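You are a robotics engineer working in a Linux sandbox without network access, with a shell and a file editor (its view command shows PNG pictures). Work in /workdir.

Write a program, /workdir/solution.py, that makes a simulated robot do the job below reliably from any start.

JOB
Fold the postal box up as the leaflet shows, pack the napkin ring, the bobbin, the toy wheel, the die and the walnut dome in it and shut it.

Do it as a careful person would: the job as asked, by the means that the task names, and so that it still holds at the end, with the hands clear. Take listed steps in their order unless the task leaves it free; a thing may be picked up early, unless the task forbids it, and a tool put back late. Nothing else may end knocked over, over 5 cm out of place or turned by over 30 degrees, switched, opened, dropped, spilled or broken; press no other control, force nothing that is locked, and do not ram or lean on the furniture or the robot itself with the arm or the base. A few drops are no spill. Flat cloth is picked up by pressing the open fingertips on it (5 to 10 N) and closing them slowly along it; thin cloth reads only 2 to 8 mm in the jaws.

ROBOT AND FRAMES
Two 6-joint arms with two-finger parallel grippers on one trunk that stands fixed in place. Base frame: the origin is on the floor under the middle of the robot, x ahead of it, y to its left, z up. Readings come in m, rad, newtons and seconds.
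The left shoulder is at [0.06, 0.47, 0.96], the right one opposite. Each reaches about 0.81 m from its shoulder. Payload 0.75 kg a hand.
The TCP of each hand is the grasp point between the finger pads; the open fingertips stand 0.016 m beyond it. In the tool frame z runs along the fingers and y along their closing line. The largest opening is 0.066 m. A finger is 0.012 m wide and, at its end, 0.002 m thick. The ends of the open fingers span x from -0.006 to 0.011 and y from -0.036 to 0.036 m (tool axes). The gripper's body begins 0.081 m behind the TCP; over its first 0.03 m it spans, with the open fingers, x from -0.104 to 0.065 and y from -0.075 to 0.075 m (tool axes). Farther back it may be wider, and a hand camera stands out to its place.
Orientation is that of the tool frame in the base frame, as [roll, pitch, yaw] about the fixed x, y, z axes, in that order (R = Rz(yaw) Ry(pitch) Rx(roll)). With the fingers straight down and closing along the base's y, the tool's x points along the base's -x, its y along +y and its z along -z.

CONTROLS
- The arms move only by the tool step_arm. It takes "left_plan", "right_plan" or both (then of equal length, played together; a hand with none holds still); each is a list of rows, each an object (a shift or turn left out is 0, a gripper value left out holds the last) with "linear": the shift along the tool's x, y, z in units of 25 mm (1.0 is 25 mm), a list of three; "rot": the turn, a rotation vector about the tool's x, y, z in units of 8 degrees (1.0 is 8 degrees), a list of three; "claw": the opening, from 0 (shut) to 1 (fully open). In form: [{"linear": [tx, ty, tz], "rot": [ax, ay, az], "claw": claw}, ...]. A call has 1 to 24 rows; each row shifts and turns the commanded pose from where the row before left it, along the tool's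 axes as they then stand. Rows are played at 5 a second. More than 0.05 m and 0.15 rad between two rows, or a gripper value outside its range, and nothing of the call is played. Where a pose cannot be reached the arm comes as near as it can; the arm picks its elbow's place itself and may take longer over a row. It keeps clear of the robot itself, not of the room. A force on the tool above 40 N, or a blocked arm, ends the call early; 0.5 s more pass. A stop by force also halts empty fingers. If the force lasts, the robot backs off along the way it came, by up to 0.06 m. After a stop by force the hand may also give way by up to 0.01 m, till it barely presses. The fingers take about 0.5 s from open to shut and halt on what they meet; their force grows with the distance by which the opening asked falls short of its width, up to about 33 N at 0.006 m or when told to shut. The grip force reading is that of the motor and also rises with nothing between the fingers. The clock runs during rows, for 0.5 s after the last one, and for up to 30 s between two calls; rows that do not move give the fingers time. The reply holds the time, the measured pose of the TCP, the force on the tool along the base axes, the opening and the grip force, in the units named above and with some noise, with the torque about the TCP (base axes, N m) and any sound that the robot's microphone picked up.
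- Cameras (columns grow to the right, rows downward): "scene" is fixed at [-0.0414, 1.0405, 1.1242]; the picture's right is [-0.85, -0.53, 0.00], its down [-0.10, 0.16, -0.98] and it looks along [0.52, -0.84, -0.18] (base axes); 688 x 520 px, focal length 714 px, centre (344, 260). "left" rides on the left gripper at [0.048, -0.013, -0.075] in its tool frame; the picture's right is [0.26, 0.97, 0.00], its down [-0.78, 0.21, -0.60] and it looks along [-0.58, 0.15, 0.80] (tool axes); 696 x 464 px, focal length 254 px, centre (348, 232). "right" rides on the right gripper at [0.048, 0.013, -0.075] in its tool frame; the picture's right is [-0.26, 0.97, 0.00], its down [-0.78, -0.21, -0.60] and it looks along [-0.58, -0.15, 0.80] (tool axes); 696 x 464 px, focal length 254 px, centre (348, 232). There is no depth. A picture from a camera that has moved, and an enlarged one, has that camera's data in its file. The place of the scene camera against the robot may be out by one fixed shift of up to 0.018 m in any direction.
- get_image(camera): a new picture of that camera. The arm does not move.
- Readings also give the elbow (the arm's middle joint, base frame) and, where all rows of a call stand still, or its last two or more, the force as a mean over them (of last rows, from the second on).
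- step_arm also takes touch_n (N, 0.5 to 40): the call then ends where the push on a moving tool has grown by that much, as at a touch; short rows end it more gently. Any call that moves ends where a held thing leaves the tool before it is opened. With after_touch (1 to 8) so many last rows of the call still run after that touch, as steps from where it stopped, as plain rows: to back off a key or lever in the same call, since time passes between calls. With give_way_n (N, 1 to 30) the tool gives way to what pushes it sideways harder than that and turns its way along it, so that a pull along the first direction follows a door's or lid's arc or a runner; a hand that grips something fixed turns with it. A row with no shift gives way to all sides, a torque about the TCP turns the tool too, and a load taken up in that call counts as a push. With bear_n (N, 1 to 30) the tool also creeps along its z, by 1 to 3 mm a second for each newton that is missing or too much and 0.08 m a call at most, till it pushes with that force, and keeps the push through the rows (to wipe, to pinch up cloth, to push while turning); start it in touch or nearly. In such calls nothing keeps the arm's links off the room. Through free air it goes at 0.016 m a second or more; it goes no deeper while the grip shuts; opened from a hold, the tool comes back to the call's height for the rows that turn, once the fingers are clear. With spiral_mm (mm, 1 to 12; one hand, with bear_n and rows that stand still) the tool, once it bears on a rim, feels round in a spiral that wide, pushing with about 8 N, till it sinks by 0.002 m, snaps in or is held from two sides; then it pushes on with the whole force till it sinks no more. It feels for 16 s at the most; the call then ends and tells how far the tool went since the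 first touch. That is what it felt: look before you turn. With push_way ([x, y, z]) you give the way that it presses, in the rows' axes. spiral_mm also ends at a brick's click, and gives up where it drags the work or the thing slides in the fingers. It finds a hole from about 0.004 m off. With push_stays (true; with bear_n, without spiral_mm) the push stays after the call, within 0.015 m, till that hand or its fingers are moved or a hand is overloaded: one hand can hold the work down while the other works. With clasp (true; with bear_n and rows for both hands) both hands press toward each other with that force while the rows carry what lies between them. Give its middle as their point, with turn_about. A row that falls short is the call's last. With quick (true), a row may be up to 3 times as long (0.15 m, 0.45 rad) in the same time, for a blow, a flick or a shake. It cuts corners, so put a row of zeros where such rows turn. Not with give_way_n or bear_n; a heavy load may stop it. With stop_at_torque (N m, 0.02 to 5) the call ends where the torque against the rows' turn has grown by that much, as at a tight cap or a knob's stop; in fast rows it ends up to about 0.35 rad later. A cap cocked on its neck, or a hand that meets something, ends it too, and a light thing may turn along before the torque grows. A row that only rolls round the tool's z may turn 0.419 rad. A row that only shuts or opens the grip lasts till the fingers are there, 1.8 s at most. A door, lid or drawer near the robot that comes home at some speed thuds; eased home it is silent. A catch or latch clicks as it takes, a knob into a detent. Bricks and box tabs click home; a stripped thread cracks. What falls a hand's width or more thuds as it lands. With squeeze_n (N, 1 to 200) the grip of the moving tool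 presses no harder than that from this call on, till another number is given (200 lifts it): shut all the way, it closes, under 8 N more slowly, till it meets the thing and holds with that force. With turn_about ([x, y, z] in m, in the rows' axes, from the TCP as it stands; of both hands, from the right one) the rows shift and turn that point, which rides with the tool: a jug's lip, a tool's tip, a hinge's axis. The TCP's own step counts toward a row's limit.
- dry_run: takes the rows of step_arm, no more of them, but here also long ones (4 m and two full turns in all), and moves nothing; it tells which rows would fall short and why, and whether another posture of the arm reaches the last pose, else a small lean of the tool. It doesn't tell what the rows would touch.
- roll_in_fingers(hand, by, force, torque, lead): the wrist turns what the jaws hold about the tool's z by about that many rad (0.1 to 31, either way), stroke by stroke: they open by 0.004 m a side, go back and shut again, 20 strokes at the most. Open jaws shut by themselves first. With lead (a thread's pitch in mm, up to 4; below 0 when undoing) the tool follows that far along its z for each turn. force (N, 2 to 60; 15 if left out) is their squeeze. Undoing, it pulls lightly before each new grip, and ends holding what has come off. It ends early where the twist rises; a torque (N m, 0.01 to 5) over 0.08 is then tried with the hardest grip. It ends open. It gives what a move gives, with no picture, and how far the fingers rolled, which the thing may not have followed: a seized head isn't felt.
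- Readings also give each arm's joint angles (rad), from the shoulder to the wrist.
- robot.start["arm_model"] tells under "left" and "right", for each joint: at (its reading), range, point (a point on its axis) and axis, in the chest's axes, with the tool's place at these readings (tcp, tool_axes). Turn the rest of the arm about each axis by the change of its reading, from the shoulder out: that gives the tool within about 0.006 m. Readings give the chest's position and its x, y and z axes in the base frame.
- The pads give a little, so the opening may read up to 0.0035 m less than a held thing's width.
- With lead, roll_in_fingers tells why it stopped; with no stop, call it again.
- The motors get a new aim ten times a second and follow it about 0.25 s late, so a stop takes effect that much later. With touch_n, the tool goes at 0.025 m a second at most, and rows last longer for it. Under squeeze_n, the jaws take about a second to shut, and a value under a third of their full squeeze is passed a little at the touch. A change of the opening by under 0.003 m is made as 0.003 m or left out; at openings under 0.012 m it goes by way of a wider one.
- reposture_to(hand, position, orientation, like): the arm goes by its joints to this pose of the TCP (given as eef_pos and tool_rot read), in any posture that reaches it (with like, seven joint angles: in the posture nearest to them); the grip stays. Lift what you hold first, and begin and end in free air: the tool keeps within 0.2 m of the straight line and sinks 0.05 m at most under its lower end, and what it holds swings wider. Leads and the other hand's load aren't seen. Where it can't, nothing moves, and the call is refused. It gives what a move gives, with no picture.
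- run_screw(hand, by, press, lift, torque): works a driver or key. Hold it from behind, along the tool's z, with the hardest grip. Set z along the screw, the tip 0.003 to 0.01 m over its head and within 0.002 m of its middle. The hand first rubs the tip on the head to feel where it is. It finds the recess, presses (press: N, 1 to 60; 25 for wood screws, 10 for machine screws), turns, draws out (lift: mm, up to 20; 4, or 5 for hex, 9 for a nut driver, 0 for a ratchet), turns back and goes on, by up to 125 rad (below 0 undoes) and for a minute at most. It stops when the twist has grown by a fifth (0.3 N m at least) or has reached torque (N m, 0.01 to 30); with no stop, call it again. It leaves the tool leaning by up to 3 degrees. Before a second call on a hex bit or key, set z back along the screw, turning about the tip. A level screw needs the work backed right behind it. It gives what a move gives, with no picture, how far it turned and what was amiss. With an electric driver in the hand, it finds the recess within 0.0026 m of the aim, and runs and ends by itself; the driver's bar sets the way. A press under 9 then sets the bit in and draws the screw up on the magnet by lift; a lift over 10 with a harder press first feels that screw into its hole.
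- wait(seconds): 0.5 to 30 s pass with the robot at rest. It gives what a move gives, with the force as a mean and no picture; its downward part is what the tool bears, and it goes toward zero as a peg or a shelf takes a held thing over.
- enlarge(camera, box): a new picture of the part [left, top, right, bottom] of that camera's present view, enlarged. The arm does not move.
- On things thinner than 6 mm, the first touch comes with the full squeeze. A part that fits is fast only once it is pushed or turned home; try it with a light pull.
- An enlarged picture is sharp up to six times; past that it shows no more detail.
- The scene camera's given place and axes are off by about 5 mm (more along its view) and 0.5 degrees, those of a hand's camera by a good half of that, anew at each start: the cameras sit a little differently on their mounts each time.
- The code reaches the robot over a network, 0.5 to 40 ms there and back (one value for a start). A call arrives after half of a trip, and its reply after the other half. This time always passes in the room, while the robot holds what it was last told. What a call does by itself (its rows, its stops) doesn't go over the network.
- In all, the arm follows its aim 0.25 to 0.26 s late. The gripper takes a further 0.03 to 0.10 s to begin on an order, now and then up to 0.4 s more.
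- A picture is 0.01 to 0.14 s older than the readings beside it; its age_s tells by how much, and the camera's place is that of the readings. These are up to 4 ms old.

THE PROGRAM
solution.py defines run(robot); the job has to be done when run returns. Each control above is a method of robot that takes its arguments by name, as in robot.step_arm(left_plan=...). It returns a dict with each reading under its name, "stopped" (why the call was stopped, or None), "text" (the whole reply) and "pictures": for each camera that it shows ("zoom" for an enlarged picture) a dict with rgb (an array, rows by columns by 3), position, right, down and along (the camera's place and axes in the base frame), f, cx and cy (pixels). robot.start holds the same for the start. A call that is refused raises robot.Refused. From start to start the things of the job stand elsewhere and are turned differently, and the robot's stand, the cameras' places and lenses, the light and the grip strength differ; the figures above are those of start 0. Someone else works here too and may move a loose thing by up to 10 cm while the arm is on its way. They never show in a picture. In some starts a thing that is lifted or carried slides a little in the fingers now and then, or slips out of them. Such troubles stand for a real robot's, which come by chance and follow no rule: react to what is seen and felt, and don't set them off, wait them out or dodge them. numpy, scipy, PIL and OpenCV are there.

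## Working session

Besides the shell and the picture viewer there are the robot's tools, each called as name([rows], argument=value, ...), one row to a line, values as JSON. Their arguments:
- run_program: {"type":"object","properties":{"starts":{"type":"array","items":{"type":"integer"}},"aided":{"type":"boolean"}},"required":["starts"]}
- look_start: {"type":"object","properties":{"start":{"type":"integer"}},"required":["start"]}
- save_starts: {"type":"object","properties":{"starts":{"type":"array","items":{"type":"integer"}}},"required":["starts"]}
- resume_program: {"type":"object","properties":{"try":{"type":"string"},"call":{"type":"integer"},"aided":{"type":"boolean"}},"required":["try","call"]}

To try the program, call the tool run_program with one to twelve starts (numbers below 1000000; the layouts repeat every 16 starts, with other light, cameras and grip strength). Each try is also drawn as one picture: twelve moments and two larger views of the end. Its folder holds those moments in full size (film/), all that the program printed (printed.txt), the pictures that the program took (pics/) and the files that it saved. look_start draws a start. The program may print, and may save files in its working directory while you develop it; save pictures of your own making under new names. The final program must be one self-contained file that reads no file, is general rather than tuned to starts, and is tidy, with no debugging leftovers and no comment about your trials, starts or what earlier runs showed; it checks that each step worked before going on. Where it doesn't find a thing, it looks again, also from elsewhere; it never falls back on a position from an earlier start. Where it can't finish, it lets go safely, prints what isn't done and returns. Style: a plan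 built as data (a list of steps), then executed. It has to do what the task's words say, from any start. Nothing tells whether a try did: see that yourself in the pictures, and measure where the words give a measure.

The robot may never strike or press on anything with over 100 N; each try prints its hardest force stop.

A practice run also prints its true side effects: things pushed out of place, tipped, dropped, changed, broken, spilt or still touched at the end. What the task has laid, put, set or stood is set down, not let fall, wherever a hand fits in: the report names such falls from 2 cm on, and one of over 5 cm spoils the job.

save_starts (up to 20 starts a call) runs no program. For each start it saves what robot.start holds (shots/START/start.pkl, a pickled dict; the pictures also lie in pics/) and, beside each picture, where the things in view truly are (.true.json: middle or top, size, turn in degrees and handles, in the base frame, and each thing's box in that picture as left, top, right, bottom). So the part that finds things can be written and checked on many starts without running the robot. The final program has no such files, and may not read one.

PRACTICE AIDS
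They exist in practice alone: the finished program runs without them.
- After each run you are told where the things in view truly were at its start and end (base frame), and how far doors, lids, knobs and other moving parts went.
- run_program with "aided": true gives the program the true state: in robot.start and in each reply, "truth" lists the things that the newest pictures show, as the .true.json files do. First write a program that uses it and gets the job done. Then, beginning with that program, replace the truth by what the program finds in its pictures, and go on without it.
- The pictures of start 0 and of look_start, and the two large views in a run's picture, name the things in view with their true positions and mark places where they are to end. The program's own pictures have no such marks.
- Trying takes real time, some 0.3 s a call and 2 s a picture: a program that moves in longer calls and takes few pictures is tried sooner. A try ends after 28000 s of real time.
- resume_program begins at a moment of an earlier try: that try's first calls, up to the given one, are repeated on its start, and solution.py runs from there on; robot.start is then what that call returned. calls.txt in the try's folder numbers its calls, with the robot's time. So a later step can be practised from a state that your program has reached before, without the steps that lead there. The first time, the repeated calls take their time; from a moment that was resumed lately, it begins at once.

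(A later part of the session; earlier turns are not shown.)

```bash
cd /workdir; tail -42 runs/119_start65/out.txt | cut -c1-200 | tr -s ' ' | grep -v "^ items"; cat src/k_items.py
```

```text
 945 look: no fit
 948 look r n 228 good 0.98 dx [-0.5 -0.4 0.1] err [2.4 3. ] -0.2 
 953 look l n 245 good 0.98 dx [ 0.2 -0.2 -0.1] err [2.3 3. ] -0.1 
 955 look l n 236 good 0.99 dx [ 0.1 -0.4 0.1] err [2.2 3. ] -0.1 
 960 look r n 99 good 0.97 dx [-0. -0. 0.] err [2.2 3. ] -0.2 
 route from [0.447 0.318] 59 -> [0.223 0.322] 66 left cost 0.00 score 0.71 {} 
 965 look l n 117 good 0.99 dx [ 0.2 -0.2 0.5] err [2.1 3. ] -0.1 
 970 drag: l tips [-29. 49. 2.4] [-84.9 47.1 2.4] lag [-2.8 0.5 0.3] F [ 6. 2. 11.] w 55.9/56.0 sq 0
 971 drag: l tips [-89.9 64.5 2.6] [-145.7 60.8 2.6] lag [-1.7 -0.4 0.2] F [ 6. 3. 11.] w 55.9/56.0 sq 0
 972 drag: l tips [-141.8 75.8 2.6] [-197.7 71. 2.8] lag [-1. 0.3 0. ] F [ 7. 3. 12.] w 56.2/56.0 sq 1
 973 drag: l tips [-197.1 89.9 3.2] [-253. 83.5 3.2] lag [ 3.2 -1.4 -0.4] F [ 7. 3. 10.] w 56.2/56.0 sq 0
 T 976 {right lid wing: 91, lid: -2, back wall: 26, box: (0.402, -0.055, 68.0, 0)}
 doubt 3.8 976 look l n 259 good 0.88 dx [-22.2 17.5 -0.4] err [2. 0.1] -0.4 {'back wall': (25, 26), 'lid': (0, -2)}
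 route from [0.247 0.324] 68 -> [0.223 0.322] 66 left cost 0.00 score 0.71 {} 
 981 look r n 56 good 0.98 dx [-1.9 -1. -0.3] err [1.8 1.6] -0.5 
 986 drag: r tips [5.2 8. 0.3] [-49.8 9.3 0.1] lag [-0.3 2. 1.3] F [ 9. -5. 14.] w 55.1/56.0 sq 0
 T 989 {right back ear: 88, box: (0.384, -0.073, 67.0, 0)}
 doubt 4.1 989 look r n 306 good 0.88 dx [10. 5.2 0.3] err [1.9 1.3] 0.5 {'back wall': (25, 26), 'lid': (0, -2)}
 route from [0.223 0.323] 68 -> here left cost 0.00 score 0.71 {} 
Trying to pack the napkin ring: no hand can bring the napkin ring there.
 doubt 6.0 994 look r n 313 good 0.96 dx [-1. -0.7 0. ] err [1.7 2.5] 0.5 {'back wall': (24, 26), 'lid': (0, -2)}
 996 look r n 234 good 0.95 dx [-0.8 -0.2 -0.3] err [1.8 3.2] 0.5 
 998 look r n 246 good 0.96 dx [-0.3 -0.2 0. ] err [2.1 3.3] 0.4 
 1002 look r n 129 good 0.95 dx [-0. 0.8 0. ] err [2.3 3.2] 0.5 
 1004 look r n 102 good 0.86 dx [-0.1 -0. 0. ] err [2.3 3. ] 0.4 
Traceback (most recent call last):
 File "/workdir/dev/rig.py", line 111, in go
 OPT['step']=k; OPT['level']=levels.get(k,1); mark(w,k,plan[k].what); carry_out(w,P,plan[k:])
 ~~~~~~~~~^^^^^^^^^^^^^^
 File "/workdir/src/m_run.py", line 53, in carry_out
 raise Failed(f"could not {step.what}")
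lib.Failed: could not pack the napkin ring


# ---------------------------------------------------------------- carrying the things

GRIPS = {"napkin ring": (15, 7), "bobbin": (28, 10), "toy wheel": (12, 5), "die": (17, 7),
         "walnut dome": (10, 3)}                                # height of the hold and the tips' way past it, mm
LEANS = (0, 12, -12, 24, -24, 34, -34, 42, -42, 49, -49, 56, -56)
YAWS = np.arange(0, 360, 15) * DEG


def holding(name, at, lean, yaws, floor=TABLE):
    """Tool poses that hold a thing standing at a place, closing along each of the yaws."""
    R = box_frame(np.outer(yaws, UP))[1] @ axes(-UP, X_) @ turn(Y_ * lean * DEG)
    height, past = np.array(GRIPS[name]) * MM
    return np.asarray(at)[..., None, :2] @ np.eye(2, 3) + UP * (floor + height) + R @ (UP * past - TIP), R


def hovering(p, R):
    """Where the tool waits over a hold, with the thing in its camera's sight."""
    return p + UP * 0.04 - R[..., 2] * 0.025


def hold_scores(world, hand, name, at, lean, yaws, opening, floor=TABLE, card=True):
    """How well a hand can hold a thing at a place, at each yaw; 1 is ample."""
    p, R = holding(name, at, lean, yaws, floor)
    p, R = np.stack([p, hovering(p, R)], 1), np.stack([R, R], 1)
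    q = world.arms[hand].joints_for(p, R)
    score = np.minimum(joint_margin(q) / 0.12, 1.3)
    i = np.flatnonzero(score > 0)
    if len(i):
        solids = world.obstacles(hand, but=name, arms=False, thick=HALF * card)
        gaps = [distance(placed(BODY, p[i], R[i]), solids) / 0.02, distance(fingers_at(p[i], R[i], opening), solids) / 0.006,
                (distance(link_points(hand, q[i], p[i], R[i]), solids) - 0.035) / 0.02,
                (placed(CORNERS, p[i], R[i])[..., 2] - TABLE) / 0.02]
        score[i] = np.min([score[i], *(gap.min((1, 2)) for gap in gaps)], 0)
    return score * (1 - (lean / 72) ** 2)


def pick_yaws(world, name):
    """The ways in which the fingers may close on a thing, and how good each is. They set a die square by themselves."""
    if name != "die":
        return YAWS, 1
    askew = np.tile([0, 8, -8, 16, -16, 24, -24], 4)
    return world.items[name][2] + (np.repeat(range(0, 360, 90), 7) + askew) * DEG, 1 - (askew / 29) ** 2


def picks(world, name, card=True):
    """The scores and yaws of each hand and lean that can pick a thing up."""
    found, (yaws, merit) = {}, pick_yaws(world, name)
    for hand, lean in product(HANDS, LEANS):
        opening = min(OPEN, ITEMS[name][0] * MM + 0.022)
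        score = hold_scores(world, hand, name, world.items[name], lean, yaws, opening, card=card) * merit
        if score.max() > 0:
            found[hand, lean] = score, yaws
    return found


def transport(world, name, options, to, floor=TABLE):
    """The best (score, hand, lean, yaw at the thing, yaw at the place) to bring a thing to a place."""
    best = (0, None)
    for (hand, lean), (first, yaws) in options.items():
        if first.max() > best[0]:
            second = hold_scores(world, hand, name, to, lean, YAWS, ITEMS[name][0] * MM + 0.008, floor)
            arm = world.arms[hand]
            (pa, Ra), (pb, Rb) = holding(name, world.items[name], lean, yaws), holding(name, to, lean, YAWS)
            qa, qb = np.nan_to_num(arm.joints_for(pa, Ra)), np.nan_to_num(arm.joints_for(pb, Rb))
            far = 0.1 * np.abs(qa[:, None] - qb).max(2) + 0.02 * np.abs(qa - arm.goal).max(1)[:, None]
            score = np.minimum(first[:, None], second) / (1 + far)
            for i, j in zip(*np.unravel_index(np.argsort(-score, None)[:4], score.shape)):
                if score[i, j] > best[0] and world.passage(hand, name, (pa[i], Ra[i]), (pb[j], Rb[j]), 0.05 * (floor > TABLE)):
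                    best = score[i, j], hand, lean, yaws[i], YAWS[j]
    return best if best[1] else None


def set_down(world, arm, hold, sure=False):
    """Lower what a hand carries, open the fingers as far as there is room, and go up. Unless sure, feel for things under it."""
    name, (p, R) = arm.load[0], hold
    arm.move([raised(hold, 12 * MM)], free=True)
    arm.move([raised(hold, -MM)], step=3 * MM)
    arm.insist((*raised(hold, -MM), arm.opening), 0, np.zeros(3), within=4 * MM)
    if arm.pose()[0][2] > p[2] + 10 * MM and not sure:
        raise Failed(f"something is under the {name}")
    arm.load, solids = None, world.obstacles(arm.hand, name, arms=False, thick=HALF)
    roomy = [by for by in (0.02, 0.014) if distance(fingers_at(*arm.pose(), arm.width + by), solids).min() > 3 * MM]
    world.record(name, np.r_[(arm.tip() - R[:, 2] * GRIPS[name][1] * MM)[:2], np.arctan2(R[1, 1], R[0, 1])])
    arm.grip(min(OPEN, arm.width + max(roomy, default=0.009)), squeeze_n=200)
    arm.move([raised(hold, 0.035), (hovering(p, R), R)], step=10 * MM)
    note(world, arm, "left " + name, 2)


def put_back(world, arm):
    """Take what a hand carries back the way it came, or failing that, set it down where it is."""
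    (hold, *way), (p, R) = arm.load[2], arm.pose()
    k = np.argmin([np.linalg.norm((at - p)[:2]) + 0.03 * np.linalg.norm(turn_of(axes_at.T @ R)) for at, axes_at in way])
    try:
        arm.move([(np.r_[p[:2], way[k][0][2]], R)], step=8 * MM, rest=0)
        arm.move(way[k::-2] + way[:1], step=25 * MM, spin=8 * DEG, free=True)
    except Failed:
        hold = np.r_[arm.pose()[0][:2], hold[0][2]], arm.pose()[1]
    if arm.load:
        set_down(world, arm, hold, sure=True)


def carry(world, name, to, slot=None):
    """Bring a thing to a place on the table, or to a slot in the box. Gives the hand that did it."""
    width, floor = ITEMS[name][0] * MM, TABLE + 2 * HALF * (slot is not None)
    choice = transport(world, name, picks(world, name), to, floor)
    if choice is None:
        raise Failed(f"no hand can bring the {name} there")
    _, hand, lean, yaw, last_yaw = choice
    arm, was = world.arms[hand], world.items[name].copy()

    def hold_at(at, yaw, level_of=TABLE):
        return tuple(part[0] for part in holding(name, at, lean, [yaw], level_of))

    world.rest(arm.other.hand)
    p, R = hold_at(was, yaw)
    world.travel(hand, (hovering(p, R), R, OPEN))
    spot(world, hand, name)
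    at = world.items[name]
    if name == "die":
        askew, most = wrap(4 * (at[2] - yaw)) / 4, max(abs(wrap(4 * (was[2] - yaw))) / 4, 16 * DEG)
        yaw += askew - np.clip(askew, -most, most)
    hold = hold_at(at, yaw)
    way = world.passage(hand, name, hold, hold_at(to, last_yaw), 0.05 * (slot is not None), 6 * MM)
    if np.linalg.norm((at - was)[:2]) > 15 * MM or not way:
        raise Moved(f"the {name} has moved")
    arm.move([(*raised(hold, 0.03), min(OPEN, width + 0.022))], free=True)
    arm.move([hold], free=True)
    arm.grip(0, squeeze_n=18)
    note(world, arm, "took " + name, 2)
    if not width - 14 * MM < arm.width < width + 10 * MM:
        raise Failed(f"the {name} is not in the fingers")
    high = arm.pose()[0][2] - hold[0][2]
    way = [raised(pose, high) for pose in (hold, *way)]
    arm.load = name, arm.width, way
    try:
        arm.move(way[1:2], step=8 * MM, rest=0)
        arm.move(way[3::2], step=25 * MM, spin=8 * DEG, free=True)
        if slot is not None:
            heading, up = world.place[2], arm.tip()[2] - TABLE - GRIPS[name][0] * MM
            world.look(hand, held=[body + UP * up for body in item_bodies(name, arm.tip())])
            to, last_yaw = world.to_base((np.r_[slot, 0], np.eye(3)))[0], last_yaw + world.place[2] - heading
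        set_down(world, arm, hold_at(to, last_yaw, floor + high))
    except Failed:
        if name in world.items and not arm.load:                # it has slipped out here
            world.items[name] = np.r_[arm.tip()[:2], 0]
        raise
    return hand


class Pack:
    """Set a thing down in the box. The things stand like the five on a die, so the fingers fit between them."""

    tries = 8
    panels = ["back wall", "lid"]
    SLOTS = {"napkin ring": (-38, -34), "bobbin": (-3, 0), "toy wheel": (-38, 34), "die": (32, -34), "walnut dome": (32, 34)}

    def __init__(self, name):
        self.name, self.what, self.slot = name, f"pack the {name}", np.array(self.SLOTS[name]) * MM
        self.known, self.relays = {}, list(product(HANDS, HANDS))   # which hand may leave the thing for which

    def done(self, world):
        return self.name in world.packed

    def result(self, angles):
        return angles

    def ways(self, angles):
        before = list(self.SLOTS.items())[:list(ITEMS).index(self.name)]
        walls, ways = panel_solids(angles, 2.5 * MM), []
        others = walls + [item_solid(name, np.array(slot) * MM, HALF) for name, slot in before]
        for lean in LEANS:
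            for pose in zip(*holding(self.name, self.slot, lean, YAWS[::2], HALF), [(ITEMS[self.name][0] + 8) * MM] * 12):
                ways.append(Way([raised(pose, 0.06), pose], (lean / 70) ** 2, [(*self.slot, 0)], lean=lean))
        return [way for way in ways if way.room(walls) > 6 * MM and way.room((), others) > MM]

    def fetching(self, world, angles, places):
        """For each hand and lean, how well the thing can be picked up with the box at each place."""
        (t, B), walls, scores = box_frame(places), panel_solids(angles, HALF), {}
        near = np.flatnonzero(np.linalg.norm(places[:, :2] - world.items[self.name][:2], axis=1) < 0.34)
        for key, (score, yaws) in picks(world, self.name, card=False).items():
            best = np.argsort(-score)[:8]
            p, R = holding(self.name, world.items[self.name], key[1], yaws[best])
            pts = np.concatenate([placed(CORNERS, p, R), fingers_at(p, R, OPEN)[:, FINGER_CORNERS]], 1)
            gaps = distance((pts[:, None] - t[near, None]) @ B[near], walls).min(2)
            scores[key] = np.full(len(places), score.max())
            scores[key][near] = np.minimum(score[best, None], gaps / 0.02 - 0.3).max(0)
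        return scores

    def scores(self, world, ways, angles, places):
        """How well the thing can be packed with the box at each place: in one go, or by taking it anew on the way."""
        def put():
            return {(hand, lean): np.max([fitness(way, hand, places, world, world.fixed) for way in ways if way.lean == lean], 0)
                    for hand in HANDS for lean in {way.lean for way in ways}}

        puts = remembered(self.known, (places,), put)
        takes = remembered(self.known, (places, *world.items.values()), lambda: self.fetching(world, angles, places))
        none = [np.full(len(places), -1.0)]
        anew = [0.6 * np.minimum(np.max([takes[key] for key in takes if key[0] == first] + none, 0),
                                 np.max([puts[key] for key in puts if key[0] == second and abs(key[1]) < 30] + none, 0))
                for first, second in self.relays]
        return np.max([np.minimum(takes[key], puts[key]) for key in takes if key in puts] + anew + none, 0)

    def do(self, world, way, planner):
        others = [at[:2] for at in world.packed.values()] + [(1, 1)]
        slots = np.array([self.SLOTS[self.name], *self.SLOTS.values(), *product(range(-50, 41, 5), range(-45, 46, 5))]) * MM
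        slot = slots[np.minimum(cKDTree(others).query(slots)[0], 0.044).argmax()]
        to = world.to_base((np.r_[slot, 0], np.eye(3)))[0]
        least = 0.5 if any(step is self for step, _ in planner.failed) else ENOUGH / 2
        if (transport(world, self.name, picks(world, self.name), to, TABLE + 2 * HALF) or [0])[0] < least:
            if not (planner.bring_nearer(self.name, to) or world.closely(planner.bring_nearer, self.name, to)):
                self.relays = [(hand, hand) for hand in HANDS] * (len(self.relays) > 2)
        check_contents(world, carry(world, self.name, to, slot))
```

```bash
cd /workdir; wc -l src/*.py; cat src/m_run.py; cat src/h_things.py
```

```text
    91 src/a_math.py
    95 src/b_card.py
   243 src/c_vision.py
   302 src/d_arm.py
   156 src/e_space.py
   327 src/f_world.py
   164 src/g_survey.py
   179 src/h_things.py
   269 src/i_fold.py
   662 src/j_two.py
   214 src/k_items.py
   355 src/l_plan.py
    89 src/m_run.py
  3146 total


# ---------------------------------------------------------------- the job

def make_plan():
    plan = [Fold(f"{side} side", *angles) for side in ("right", "left") for angles in ((24, 30), (55, 68), (84, 89, True))]
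    plan += [Ear(f"{side} {end} ear") for end in ("front", "back") for side in ("right", "left")]
    plan += [Fold("inner wall", 16, 21), Bend("inner wall", 40, 54), Fold("inner wall", 74, 84, True)]
    plan += [Bend("front wall", 13, 21), Lock()]
    plan += [Fold(f"{side} lid wing", *angles) for side in ("right", "left") for angles in ((50, 68), (88, 94, True))]
    plan += [Fold("lid flap", 25, 54, True), Fold("lid flap", 50, 56, True)]
    return plan + [Lift(), Raise(), *map(Pack, ITEMS), Shut(), Home()]


def let_go(world):
    """After a mishap: set down what is carried, open the fingers and lift the hands clear, a pinning hand last."""
    for arm in sorted(world.arms.values(), key=lambda arm: abs(arm.width - 4 * MM) < MM):
        if arm.load:
            put_back(world, arm)
            continue
        p, R = arm.pose()
        if arm.tip()[2] > TABLE + 0.1 and world.gaps(arm.hand, p[None], R[None], arm.width)[0] > 0.01:
            continue
        back = unit(UP - R[:, 2])
        try:
            arm.opening = arm.width if arm.squeeze < 5 else arm.opening
            arm.move([(p + UP * 4 * MM, R)])
            arm.grip(min(OPEN, arm.width + 0.014 * (arm.squeeze > 2)), squeeze_n=200)
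            arm.move([(p + back * 0.03, R), (p + back * 0.05 + UP * 0.035, R)], step=12 * MM)
        except (Failed, world.robot.Refused):
            with suppress(Failed, world.robot.Refused):
                arm.grip(min(OPEN, arm.width + 0.014 * (arm.squeeze > 2)), squeeze_n=200)
                arm.swing(arm.q - [0, 0.2, 0, 0, 0, 0])


def take_stock(world, step):
    """Find out anew how the box and the things lie."""
    let_go(world)
    world.disturbed(15 * MM, 6 * DEG)
    near, far = sorted(HANDS, key=lambda hand: np.linalg.norm(world.arms[hand].tip()[:2] - world.place[:2]))
    world.rest(far)
    world.inspect(near, step.panels)
    if world.items:
        find_items(world, list(world.items))


def carry_out(world, planner, steps):
    """Do the first of these steps, and try again till the pictures show it done."""
    step, tries = steps[0], 0.0
    unsure = isinstance(step, Shut)                             # the lid has not been in view while packing
    while unsure or not step.done(world):
        if tries >= step.tries + unsure:
            raise Failed(f"could not {step.what}")
        way = None
        try:
            if unsure:
                take_stock(world, step)
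                unsure = False
                continue
            way = planner.prepare(steps)
            if way.role is None:
                world.rest(HANDS[way.hand == "left"])
            step.do(world, way, *[planner] * isinstance(step, Pack))
            tries += 1
        except Exception as trouble:
            print(f"Trying to {step.what}: {trouble}.")
            note_trouble(world, trouble)
            tries, unsure = tries + getattr(trouble, "weight", 1), True
            if way and not isinstance(trouble, Moved):
                planner.distrust(step, way)


def run(robot):
    world, plan = World(robot), make_plan()
    packing = [step for step in plan if isinstance(step, Pack)]
    try:
        survey(world)
        planner = Planner(world)
        while plan:
            carry_out(world, planner, plan)
            plan = [step for step in packing if step not in plan and not step.done(world)] + plan[1:]
        print("The box is folded, packed and shut.")
    except Exception as trouble:
        print(f"Giving up: {trouble}. Not done: {'; '.join(step.what for step in plan)}.")
        with suppress(Failed, robot.Refused):
            let_go(world)
    for hand in HANDS:
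        with suppress(Failed, robot.Refused):
            world.rest(hand)


# ---------------------------------------------------------------- finding the things

PROFILES = {"napkin ring": [((16, 0), (19, 0), (21, 9), (21, 19), (19, 28), (16, 28))],     # radius and height, mm
            "bobbin": [((17, 0), (17, 3)), ((11, 0), (11, 32)), ((17, 29), (17, 32))],
            "toy wheel": [((20.5, 0), (20.5, 16)), ((8, 0), (8, 20))],
            "die": [((21, 0), (21, 30))],
            "walnut dome": [((20, 0), (20, 12), (16, 21), (10, 28))]}
LOOKS = {"napkin ring": (-0.6, 0.24, -1.5), "bobbin": (-0.04, 0.57, -0.14), "toy wheel": (0.22, 0.2, -0.1),
         "die": (0.22, 0.16, 0), "walnut dome": (-0.24, 0.3, -0.1)}                         # as Search.looks gives them


def circle(step, start=0.0):
    return np.array([level(start + a * DEG) for a in range(0, 361, step)])


def item_bodies(name, at, floor=TABLE):
    """A thing's convex parts."""
    rim = circle(90, at[2] + np.pi / 4) if name == "die" else circle(20)
    arcs = [rim[k:k + 3] for k in range(0, 18, 2)] if name == "napkin ring" else [rim]
    return [np.vstack([(arc * radius + UP * height) * MM for radius, height in part]) + np.r_[at[:2], floor]
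            for part in PROFILES[name] for arc in arcs]


class Search:
    """A hand's picture, prepared for finding the named things on the table or on the card."""

    def __init__(self, world, hand, view, names, q=None):
        arm, self.world, self.view = world.arms[hand], world, view
        self.camera, corners = world.camera(hand, arm.pose(q)), np.array(list(product((-1, 1), repeat=3)))
        solids = world.fixed + world.other_arm(hand) * (q is None)
        known = [np.maximum(c + corners * half @ R.T, (-9, -9, TABLE)) for c, R, half, _ in solids]
        for name, at in {**world.items, **world.contents()}.items():
            known += item_bodies(name, at) * (name not in names)
        card = view.mask(*world.to_box(self.camera), world.angles, 1)
        known = grown(view.drawn(*self.camera, known), 4) | grown(card, 4) & grown(1 - card, 4)
        known |= grown(finger_mask(view, arm, arm.width if q is None else OPEN), 12)
        known[:8] = known[-8:] = known[:, :8] = known[:, -8:] = 1
        foreign, plain = ramp(view.warmth, -0.3, -0.05), (card > known) & (view.warmth > 0.3)
        if plain.any():
            red = np.log(cv2.GaussianBlur(view.pic["rgb"].astype("f4"), (0, 0), 1.5) + 4) @ np.float32([1, -1.6, 0.6])
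            red, pale = red - np.median(red[plain]), np.percentile(view.warmth[plain], 30) - view.warmth
            glow = ramp(view.light / np.median(view.light[plain]), 1.1, 1.3) * ramp(-pale, 0.08, 0.14)
            foreign = np.where(card, np.max([ramp(red, 0.04, 0.08), ramp(pale, 0.05, 0.11), glow], 0), foreign)
        self.evidence = (2 * foreign - 1) * (1 - known)

    def window(self, name, at):
        """The part of the picture round a thing, with the thing's silhouette and a band round it."""
        mask = self.view.drawn(*self.camera, item_bodies(name, at))
        x, y, width, height = cv2.boundingRect(mask)
        band = max(2, (width + height) // 18)
        part = np.s_[max(y - band, 0):y + height + band, max(x - band, 0):x + width + band]
        return part, mask[part] > 0, grown(mask[part], band) > mask[part]

    def score(self, name, at):
        part, mask, band = self.window(name, at)
        return (self.evidence[part][mask].sum() - self.evidence[part][band].sum()) / max(mask.sum() + band.sum(), 60)

    def fit(self, name, at, steps=(6, 3, 1.5, 0.7)):
        """The place near another where a thing's silhouette fits best, and how well (up to 1)."""
        turns = np.arange(0, 90 if name == "die" else 1, 15) * DEG
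        best = max((self.score(name, np.r_[at[:2], yaw]), *at[:2], yaw) for yaw in turns)
        moves = np.diag([MM, MM, 2.5 * DEG])[:2 + (name == "die")]
        for step in steps:
            for _ in range(4):
                best, last = max(best, *((self.score(name, to), *to) for to in best[1:] + step * np.r_[moves, -moves])), best
                if best == last:
                    break
        return best[0], np.array(best[1:])

    def gone(self, name, at):
        """Whether the picture shows bare ground where a thing should be."""
        part, mask, _ = self.window(name, at)
        shown = np.count_nonzero(self.evidence[part][mask])
        return shown > 2000 and self.evidence[part][mask].sum() < -0.8 * shown

    def looks(self, name, at):
        """A thing's brightness against the table's, its warmth, and the brightness of its top's middle against the rest."""
        part, mask, band = self.window(name, at)
        light, warmth, known = np.log(self.view.light[part] + 4), self.view.warmth[part], self.evidence[part] != 0
        top = self.view.drawn(*self.camera, [np.r_[at[:2], TABLE + ITEMS[name][1] * MM] + 8 * MM * circle(60)])[part] > 0
        own = np.percentile(light[mask & known], 75)
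        return own - np.percentile(light[band], 80), np.median(warmth[mask & known]), np.median(light[top]) - own if top.any() else 0

    def judge(self, names, near):
        """For each name: how badly it suits the blob at a place, how well its silhouette fits, and where."""
        fits = [(name, *self.fit(name, near, (6, 3, 1.5))) for name in names]
        unlike = [np.subtract(self.looks(name, at), LOOKS[name]) ** 2 @ (12, 70, 4) if score > 0.3 else 9 for name, score, at in fits]
        return [(25 * (1 - score) + min(cost, 9), score, at) for cost, (_, score, at) in zip(unlike, fits)]

    def sightings(self, names):
        """What is made of each blob."""
        plane = on_table(self.view, self.camera[0] - UP * 0.014, self.camera[1], self.evidence)[0]
        free = (distance(GRID, [self.world.table]) < -0.008) & (distance(GRID + UP * 0.014, self.world.fixed) > 0.008)
        for _ in range(len(ITEMS) + 3):
            score, at, _ = best_spot(plane, [(0, shape([circle(20) * 0.02]))], free)
            if score < 0.3:
                break
            free &= np.linalg.norm(GRID[..., :2] - at, axis=2) > 0.03
            yield self.judge(names, at)


def identify(world, names, sightings, least=0.55):
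    """Give the things the sightings that suit them best. Gives the names that are left without a good one."""
    blobs = []
    for best, sighting in sorted(((min(fits, key=lambda fit: fit[0]), fits) for fits in sightings), key=lambda both: both[0][0]):
        if all(np.linalg.norm((best[2] - at)[:2]) > 0.03 for at, _ in blobs):
            blobs.append((best[2], sighting))
    costs = np.array([[fit[0] for fit in sighting] for _, sighting in blobs]).reshape(-1, len(names))
    fits = {names[j]: blobs[i][1][j] for i, j in zip(*linear_sum_assignment(costs))}
    note_items(world, fits)
    world.items.update({name: at for name, (_, score, at) in fits.items() if score > least})
    return [name for name in names if name not in fits or fits[name][1] <= least]


def find_items(world, names, near=None):
    """Look for these things round where they were last seen, or else near a place, and then all over the table."""
    pts = GRID[::8, ::8].reshape(-1, 3)
    pts = pts[(distance(pts, [world.table]) < -0.01) & (distance(pts + UP * 0.02, world.fixed) > 0.01)]
    unseen, sightings, missing = np.ones(len(pts)), [], names
    for attempt, least in enumerate((0.72, 0.66, 0.6, 0.55, 0.5, 0.45, 0.45)):
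        last = np.array([world.items.get(name, near)[:2] for name in missing])
        hands = sorted(HANDS, key=lambda hand: np.linalg.norm(shoulder(hand)[:2] - last.mean(0)) + 0.1 * (hand == "left"))
        hand, apart = hands[attempt % 3 == 2], np.linalg.norm(pts[:, None, :2] - last, axis=2)
        world.rest(world.arms[hand].other.hand)
        worth = unseen * np.exp(-apart / (0.04 + 0.025 * attempt)).sum(1)
        view, shows = overlook(world, hand, pts, worth, 0.28 + 0.02 * attempt, TABLE + 0.13)
        unseen *= 1 - 0.85 * shows
        if view:
            world.match(hand, view, searches=())
            sightings += Search(world, hand, view, names).sightings(names)
        missing = identify(world, names, sightings, least)
        if not missing:
            break
    for name in names:
        if name in world.items:
            world.record(name, world.items[name])
        if name in missing and name not in world.packed:
            raise Failed(f"the {name} is not to be seen")


def spot(world, hand, name):
    """Measure a thing's place from close by. If it is gone, or is another thing, find all anew."""
    was, names = world.items[name], list(world.items)
    search = Search(world, hand, View(world.picture(hand)), [name])
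    score, at = search.fit(name, was)
    costs = {other: fit[0] for other, fit in zip(names, search.judge(names, at))}
    note_spot(world, name, score, at, costs)
    if score > 0.55 and costs[name] < min(costs.values()) + 3:
        world.items[name] = at
    else:
        find_items(world, names)
        raise Moved(f"the {name} was not where it had been seen")


def check_contents(world, hand):
    """Look into the box, and search for any thing that is not where it was put."""
    view = View(world.picture(hand))
    gone = {name: at for name, at in world.contents().items() if Search(world, hand, view, [name]).gone(name, at)}
    note_packed(world, gone)
    for name, at in gone.items():
        world.items[name] = at
        del world.packed[name]
    if gone:
        find_items(world, list(world.items))


def survey(world):
    """Find everything, and with that the errors of both arms."""
    views, names = first_looks(world), list(ITEMS)
    for hand in (views[-1][0], world.arms[views[-1][0]].other.hand, None):
        world.items = {}
        find_room(world, views)
        identify(world, names, [fits for by, q, view in views for fits in Search(world, by, view, names, q).sightings(names)])
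        if hand:
            world.rest(world.arms[hand].other.hand)
            world.inspect(hand)
    find_items(world, names, world.to_base((X_ * 0.3, np.eye(3)))[0])
```

```bash
cd /workdir; cat src/f_world.py; grep -n "find_items\|spot(\|check_contents" src/*.py
```

```text
# ---------------------------------------------------------------- what the robot knows

LOCAL = np.r_[[0.7 * MM] * 3, [0.2 * DEG] * 3]                  # pose error that changes from place to place
ARM_ERRORS = np.r_[np.array([1.2, 0.6, 0.9, 3.5, 2, 3]) * DEG, [1 * MM] * 3, [2.5 * MM] * 3, LOCAL]
HANDS = ("left", "right")
SEARCHES = (0.04, 9), (0.14, 45), (0.3, 180)                    # how far round a place the box is searched: m, degrees
SIGHT = unit([-0.13, 0, 1])                                     # where a hand camera sees clear of the fingers
ITEMS = {"napkin ring": (42, 28), "bobbin": (34, 32), "toy wheel": (41, 20), "die": (30, 30),
         "walnut dome": (40, 28)}                               # width and height, mm


def arm_covariance(hand):
    """The covariance of an arm's errors. Its joints' offsets turn the hand far more than they shift it."""
    P, J = np.diag(ARM_ERRORS ** 2), forward(hand, np.array([0.7, 0.6, 1.4, 0, 1.1, 0.7]))[2][:3]
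    shift = np.c_[J, np.zeros((3, 12))]
    return P - P @ shift.T @ np.linalg.solve(shift @ P @ shift.T + np.eye(3) * (5 * MM) ** 2, shift @ P)


def box_frame(place):
    """Origin and axes of the box frame for a place (x, y, heading), or for many."""
    x, y, heading = np.moveaxis(np.asarray(place, float), -1, 0)
    c, s, zero = np.cos(heading), np.sin(heading), 0 * x
    B = np.stack([np.stack(row, -1) for row in ((c, -s, zero), (s, c, zero), (zero, zero, zero + 1))], -2)
    return np.stack([x, y, zero + TABLE + HALF], -1), B


def rest_pose(hand):
    return tool_at(np.r_[shoulder(hand)[:2] + (0.22, 0), 1.08], -UP, Y_, 0, OPEN)


def item_solid(name, at, floor=TABLE):
    width, height = np.array(ITEMS[name]) * MM
    radius = width / 2 * (1.35 if name == "die" else 1)
    return block((-radius, -radius, 0), (radius, radius, height), origin=np.r_[at[:2], floor], corner=radius)


def spreads(angles, free, spread):
    """How far each panel may be from where it is believed to be."""
    loose = {NAMES[k] for name in free for k in CARRIED[name]} | {name for name in angles if abs(angles[name]) > 4 * DEG}
    return np.array([spread if name in free else 4 if "ear" in name and PANELS[name]["parent"] in loose else
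                     1.2 if name in loose else 0.4 for name in NAMES[1:]]) * DEG


class World:
    """The arms, the box and the things round it; one filter follows the arms' errors and the box's place."""

    def __init__(self, robot):
        self.robot = robot
        self.x = np.zeros(39)
        self.P = block_diag(*map(arm_covariance, HANDS), np.zeros((3, 3)))
        self.arms = {hand: Arm(robot, hand, self.x[18 * k:18 * k + 18]) for k, hand in enumerate(HANDS)}
        self.arms["left"].other, self.arms["right"].other = self.arms["right"], self.arms["left"]
        self.angles = dict.fromkeys(NAMES[1:], 0.0)
        self.table = None                                       # the top as a solid
        self.fixed = list(ROBOT)                                # solids to keep clear of
        self.close = None                                       # the same without room to spare
        self.items = {}                                         # x, y and turn of each thing that lies on the table
        self.packed = {}                                        # the same of each that lies in the box, box frame
        self.casts = {}                                         # of each camera's pictures

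    @property
    def place(self):
        return self.x[36:]

    def to_base(self, pose):
        t, B = box_frame(self.place)
        return (t + B @ pose[0], B @ pose[1], *pose[2:])

    def to_box(self, pose):
        t, B = box_frame(self.place)
        return ((pose[0] - t) @ B, B.T @ pose[1], *pose[2:])

    def point_in_box(self, at):
        t, B = box_frame(self.place)
        return (at - t) @ B

    def boxed(self, at):
        """Whether a place of the table lies between the box's four walls."""
        return self.angles["front wall"] > 60 * DEG and np.abs(self.point_in_box(np.r_[at[:2], 0])[:2]).max() < 0.078

    def disturbed(self, shift=5 * MM, spin=2 * DEG):
        """The box may have moved by about so much."""
        self.P[36:, 36:] += np.diag([shift, shift, spin]) ** 2

    def record(self, name, at):
        """Record where a thing is, on the table or in the box."""
        self.items[name] = at
        if self.boxed(at):
            self.packed[name] = np.r_[self.point_in_box(self.items.pop(name) * [1, 1, 0])[:2], at[2] - self.place[2]]

    def contents(self):
        """Where the things in the box are in the base frame."""
        return {name: at @ box_frame(self.place)[1].T + self.place for name, at in self.packed.items()}

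    def camera(self, hand, pose=None):
        """Where a hand's camera is, or would be at a pose of the tool."""
        arm = self.arms[hand]
        p, R = pose[:2] if pose else arm.pose()
        return p + R @ arm.mount[0], R @ arm.mount[1]

    def picture(self, hand):
        """A new picture with its colour cast, which stays near that camera's usual one."""
        pic, casts = self.robot.get_image(camera=hand)["pictures"][hand], self.casts.setdefault(hand, [])
        casts.append(cast_of(pic))
        return {**pic, "cast": np.clip(casts[-1], np.median(casts) - 0.04, np.median(casts) + 0.04)}

    def fit(self, hand, view, angles, free=(), spread=8):
        """Fit the card's silhouette in a hand's picture. Gives the fit and what the filter needs to take it in."""
        arm, k = self.arms[hand], 18 * HANDS.index(hand)
        keep, arm.travel, near = np.exp(-arm.travel / 0.7), 0.0, slice(k + 12, k + 18)
        self.x[near] *= keep
        self.P[near] *= keep
        self.P[:, near] *= keep
        self.P[near, near] += np.diag(LOCAL ** 2) * (1 - keep ** 2)
        (p, R), (t, B), c = arm.pose(), box_frame(self.place), self.camera(hand)[0]
        H, lever = np.zeros((6, 39)), np.eye(6)
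        lever[:3, 3:] = -skew(c - p)
        H[:, k:k + 6], H[:, near] = lever @ forward(hand, arm.q)[2], lever
        H[:3, k + 6:k + 9], H[:3, k + 9:k + 12] = R, np.eye(3)
        H[0, 36] = H[1, 37] = H[5, 38] = -1
        H[:3, 38] = -cross(UP, c - t)
        H = np.vstack([B.T @ H[:3], B.T @ H[3:]])
        prior = np.diag(np.r_[np.zeros(6), spreads(angles, free, spread)] ** 2)
        prior[:6, :6] = S = H @ self.P @ H.T + np.diag([0.2 * MM] * 3 + [0.05 * DEG] * 3) ** 2
        fit = view.fit(*self.to_box(self.camera(hand)), angles, prior)
        return fit and dict(fit, gain=self.P @ H.T @ np.linalg.inv(S), prior=S)

    def take_in(self, fit):
        self.x += fit["gain"] @ fit["x"][:6]
        self.P -= fit["gain"] @ (fit["prior"] - fit["cov"][:6, :6]) @ fit["gain"].T
        self.angles = fit["angles"]

    # ---- moves in free air

    def obstacles(self, hand, but=None, arms=True, thick=4 * MM):
        """All solids that this arm has to keep clear of; with no thickness given to the card, the box is left out."""
        t, B = box_frame(self.place)
        solids = [(t + B @ c, B @ R, half, 0) for c, R, half, _ in panel_solids(self.angles, thick)]
        solids = self.fixed + (solids + [item_solid(*item) for item in self.contents().items()]) * (thick > 0)
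        solids += [item_solid(name, at) for name, at in self.items.items() if name != but]
        return solids + self.other_arm(hand) * arms

    def closely(self, work, *args):
        """Do something by the close outline of the leaflet and the benches, to get at a thing beside them."""
        wide, self.fixed = self.fixed, self.close
        try:
            return work(*args)
        finally:
            self.fixed = wide

    def other_arm(self, hand):
        other = self.arms[hand].other
        links = link_points(other.hand, other.q, *other.pose())
        return [block(at - 0.035, at + 0.035) for at in links] + hand_solids(*other.pose(), other.width)

    def crowded(self, hand, pose):
        """Whether the other arm is in the way of a hand that goes to this pose."""
        return distance(placed(BODY, *pose[:2]), self.other_arm(hand)).min() < 0.05

    def gaps(self, hand, p, R, opening):
        """How far the arm stays from everything at each of these tool poses."""
        solids = self.obstacles(hand)
        pts = np.concatenate([placed(BODY, p, R), fingers_at(p, R, opening)], -2)
        links = link_points(hand, np.nan_to_num(self.arms[hand].joints_for(p, R)), p, R)
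        return np.minimum(np.minimum(distance(pts, solids), pts[..., 2] - TABLE).min(-1),
                          distance(links, solids).min(-1) - 0.035)

    def travel(self, hand, pose):
        """Bring a hand to a pose (p, R, opening) of the base frame, over whatever stands between."""
        arm = self.arms[hand]
        start, end = arm.goal, arm.joints_for(*pose[:2])
        if np.isnan(end).any():
            raise Failed(f"out of the {hand} arm's reach")
        best = None
        for up in (0, 0.12, 0.25, 0.4, 0.6, 0.85):
            for back in (0, 0.35, 0.7)[:3 if up else 1]:
                lift = up * np.array([0, -1, back, 0, 0.3 * back, 0])
                corners = np.array([start, lifted(start, lift), lifted(end, lift), end])
                qs = np.vstack([np.linspace(a, b, int(np.abs(b - a).max() / 0.06) + 2)
                                for a, b in zip(corners, corners[1:])])
                p, R = (np.array(part) for part in zip(*map(arm.pose, qs)))
                gaps = self.gaps(hand, p, R, max(arm.width, pose[2]))
                ends = np.min([gaps[k] + 0.3 * np.linalg.norm(p - p[k], axis=1) + 0.015 * np.abs(qs - qs[k]).max(1)
                               for k in (0, -1)], 0)
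                short = (np.minimum(ends - 3 * MM, 35 * MM) - gaps).max()
                if best is None or short < best[0] - 2 * MM:
                    best = short, gaps.min() - min(gaps[0], gaps[-1], 0), corners[1:]
            if best[0] <= 0:
                break
        if best[1] < -2 * MM:
            raise Failed(f"the {hand} arm has no free way")
        arm.swing(best[2], pose[2])

    def passage(self, hand, name, start, end, lowest, slack=0.0):
        """Poses that carry a thing between two holds, round the raised lid and no higher than need be, to a least height."""
        arm, solids = self.arms[hand], self.obstacles(hand, name, arms=False)
        (p0, R0), (p1, R1), ups = start, end, np.array([15, 30, 46, 62]) * MM
        spin = wrap(np.arctan2(*(R1 @ R0.T)[1::-1, 0]))
        tip0, tip1, ts = p0 + R0 @ TIP, p1 + R1 @ TIP, np.linspace(0, 1, 25)[:, None]
        side, best = cross(UP, unit(tip1 - tip0 + 1e-6)), (-9, None)
        for bulge, whole in product((0, 0.06, -0.06, 0.12, -0.12, 0.2, -0.2), (0, -np.sign(spin))):
            tips = tip0 + (tip1 - tip0) * ts + side * bulge * np.sin(np.pi * ts)
            R = box_frame(ts * UP * (spin + 2 * np.pi * whole))[1] @ R0
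            p = tips - R @ TIP + ups[:, None, None] * UP
            load = tips * [1, 1, 0] + (TABLE + ups[:, None, None] + 0.034) * UP
            gaps = np.min([distance(placed(BODY, p, R), solids).min(2) - 0.012, distance(load, solids) - 0.034,
                           distance(fingers_at(p, R, ITEMS[name][0] * MM), solids).min(2) - 0.005], 0)
            k = np.minimum(gaps, 0.005).argmax(0)
            k[-1] = max(k[-1], np.searchsorted(ups, lowest))
            k = np.max([np.pad(k, 2, "edge")[n:n + len(k)] for n in range(5)], 0), np.arange(len(k))
            q = arm.joints_for(p[k], R)
            if joint_margin(q) > -0.05 - 5 * slack and np.abs(q[-1] - arm.joints_for(p[k][-1], R1)).max() < 0.1:
                score = min(gaps[k].min(), 0.004) - 0.01 * abs(bulge) - 0.002 * abs(whole)
                best = max(best, (score, list(zip(p[k], R))), key=lambda option: option[0])
            if best[0] > 0.003:
                break
        return best[1] if best[0] > -0.012 - slack else None

    def rest(self, hand):
        """Draw an arm back over the robot's deck."""
        if np.linalg.norm(self.arms[hand].pose()[0] - rest_pose(hand)[0]) > 0.03 and not self.arms[hand].load:
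            self.travel(hand, rest_pose(hand))

    def vantages(self, hand, target, reach, tilts, lowest=0.0):
        """Tool poses from which a hand's camera sees a point from so far, with how far the joints have to go."""
        arm = self.arms[hand]
        sights = [leaning(tilt * DEG, level(side * DEG)) for tilt in tilts for side in range(0, 360, 30 if tilt else 360)]
        clear = axes(SIGHT, arm.mount[1][:, 0]).T
        R = np.array([axes(sight, level(yaw * DEG)) @ clear for sight in sights for yaw in range(0, 360, 20)])
        p = target - reach * R @ SIGHT - R @ arm.mount[0]
        q = arm.joints_for(p, R)
        far = (np.abs(q - arm.goal) * [1, 1, 1, 0.5, 0.5, 0.5]).max(1)
        i = np.flatnonzero((joint_margin(q[:, None]) > 0.08) & (p[:, 2] > lowest))
        i = i[self.gaps(hand, p[i], R[i], OPEN) > 0.025] if len(i) else i
        return [((p[k], R[k], OPEN), far[k]) for k in i[np.argsort(far[i])]]

    # ---- looking at the box

    def explain(self, hand, view, free, spread):
        """The better of two fits: from the believed angles, and from those that cover most of the card."""
        fit = self.fit(hand, view, self.angles, free, spread)
        if free and (spread > 5 or not (fit and fit["sound"])):
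            camera = (fit["c"], fit["R"]) if fit and fit["sound"] else self.to_box(self.camera(hand))
            angles = view.scan(*camera, fit["angles"] if fit and fit["sound"] else self.angles, list(free))
            other = self.fit(hand, view, angles, free, 8)
            if other and (not fit or (other["sound"], other["cover"] - 150) > (fit["sound"], fit["cover"])
                          or other["cover"] > 1.12 * fit["cover"] + 300):
                return other
        return fit

    def match(self, hand, view, free=(), spread=8, searches=SEARCHES[:2]):
        """Take in what a picture shows of the box, searching for it if need be. Tells whether it was made out."""
        fit, kept = self.explain(hand, view, free, spread), (self.place.copy(), self.P.copy())
        for span, swing in searches:
            if fit and fit["sound"]:
                break
            score, place = search_box(view, *self.camera(hand), self.angles, kept[0], span, swing)
            if score > 0.25:
                self.place[:] = place
                self.disturbed(12 * MM, 4 * DEG)
                fit = self.explain(hand, view, free, spread)
                if not (fit and fit["sound"] and fit["count"] > 70):
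                    fit, self.place[:], self.P = None, kept[0], kept[1].copy()
        seen(self, hand, fit, free)
        if fit and fit["sound"]:
            self.take_in(fit)
        return bool(fit and fit["sound"])

    def look(self, hand, free=(), held=()):
        """Check and refine the box's place from where the hand is; held are the bodies in its fingers."""
        view, was = View(self.picture(hand)), self.place.copy()
        view.hide(grown(view.drawn(*self.camera(hand), held), 10))
        if not self.match(hand, view, free, 3):
            card, ground = view.cover(*self.to_box(self.camera(hand)), self.angles)
            if ground > 0.2 * card + 1000:
                raise Moved("the box is not where it was")
        if np.linalg.norm((self.place - was) * [1, 1, 0.15]) > 0.022:
            raise Moved("the box has moved")

    def viewpoints(self, hand, free):
        """Poses to see the box from, first those that tell most about its place and these panels' angles."""
        arm, options, (t, B) = self.arms[hand], [], box_frame(self.place)
        sprung = {**self.angles, "back wall": 45 * DEG, "lid": 25 * DEG}         # a lid that has not stayed shut
        states = [self.angles] + [sprung] * ("lid" in free and bool(self.packed))
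        watched = np.isin(EDGE_PANEL, CARRIED[free[-1]] if free else range(8))
        pts = np.vstack([edge_points(angles, watched)[0] for angles in states])
        screens = [((c - t) @ B, B.T @ R, *size) for c, R, *size in self.fixed + self.other_arm(hand)]
        sweep = [block((-0.3, -0.08, 0), (0.1, 0.08, 0.22), B, t)] * ("lid" in free)
        for reach in (0.24, 0.32):
            near = self.vantages(hand, t + B @ pts.mean(0) * 0.8, reach, (0, 18, 36, 52), TABLE + 0.11)
            near = [(pose, far) for pose, far in near if distance(fingers_at(*pose), sweep).min() > 0][:130]
            for pose, far in near[:10] + near[10::3]:
                camera = self.to_box(self.camera(hand, pose))
                options.append((sum(arm.view.doubt(*camera, angles, free, screens) for angles in states) + 0.8 * far, pose))
        return sorted(options, key=lambda option: option[0])

    def inspect(self, hand, free=()):
        """Measure the box's place and these panels' angles, from elsewhere and with the other hand if need be."""
        tried = []
        for attempt, hand in enumerate([hand, hand, self.arms[hand].other.hand, hand]):
            kept = self.place.copy()
            if attempt:
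                self.rest(self.arms[hand].other.hand)
            if attempt == 3:
                self.rest(hand)
                self.search_scene()
            options = [option for option in self.viewpoints(hand, free)
                       if all(np.linalg.norm(option[1][0] - at) > 0.1 for at in tried[-2:] * (attempt < 3))]
            if options:
                self.travel(hand, options[0][1])
                tried.append(options[0][1][0])
                believed = self.angles                          # a view chosen for quite other angles is not trusted
                if measure(self, hand, free, options[0][0], SEARCHES[:2 + (attempt > 1)]) and (
                        attempt or all(abs(self.angles[name] - believed[name]) < 20 * DEG for name in free)):
                    return
        self.place[:] = kept
        raise Failed("the box can't be made out")

    def search_scene(self, *earlier):
        """Find the box anew with the scene camera, or in an earlier picture that shows more of it."""
        score, place = max((search_box(View(pic), *stated_camera(pic), self.angles, self.place, 0.9, 180)
                            for pic in (self.picture("scene"), *earlier)), key=lambda found: found[0])
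        if score > 0.2:
            self.place[:] = place
        self.disturbed(40 * MM, 8 * DEG)
src/g_survey.py:20:def best_spot(evidence, shapes, allowed):
src/g_survey.py:52:    score, at, heading = best_spot(on_table(view, c, R, view.evidence)[0], map(shadow, headings), allowed)
src/g_survey.py:157:    score, at, heading = best_spot(-found, [(a, shape([foot @ turn(UP * a).T])) for a in headings],
src/h_things.py:97:            score, at, _ = best_spot(plane, [(0, shape([circle(20) * 0.02]))], free)
src/h_things.py:117:def find_items(world, names, near=None):
src/h_things.py:143:def spot(world, hand, name):
src/h_things.py:149:    note_spot(world, name, score, at, costs)
src/h_things.py:153:        find_items(world, names)
src/h_things.py:157:def check_contents(world, hand):
src/h_things.py:166:        find_items(world, list(world.items))
src/h_things.py:179:    find_items(world, names, world.to_base((X_ * 0.3, np.eye(3)))[0])
src/k_items.py:119:    spot(world, hand, name)
src/k_items.py:214:        check_contents(world, carry(world, self.name, to, slot))
src/l_plan.py:349:                    find_items(world, list(world.items))
src/m_run.py:44:        find_items(world, list(world.items))
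```

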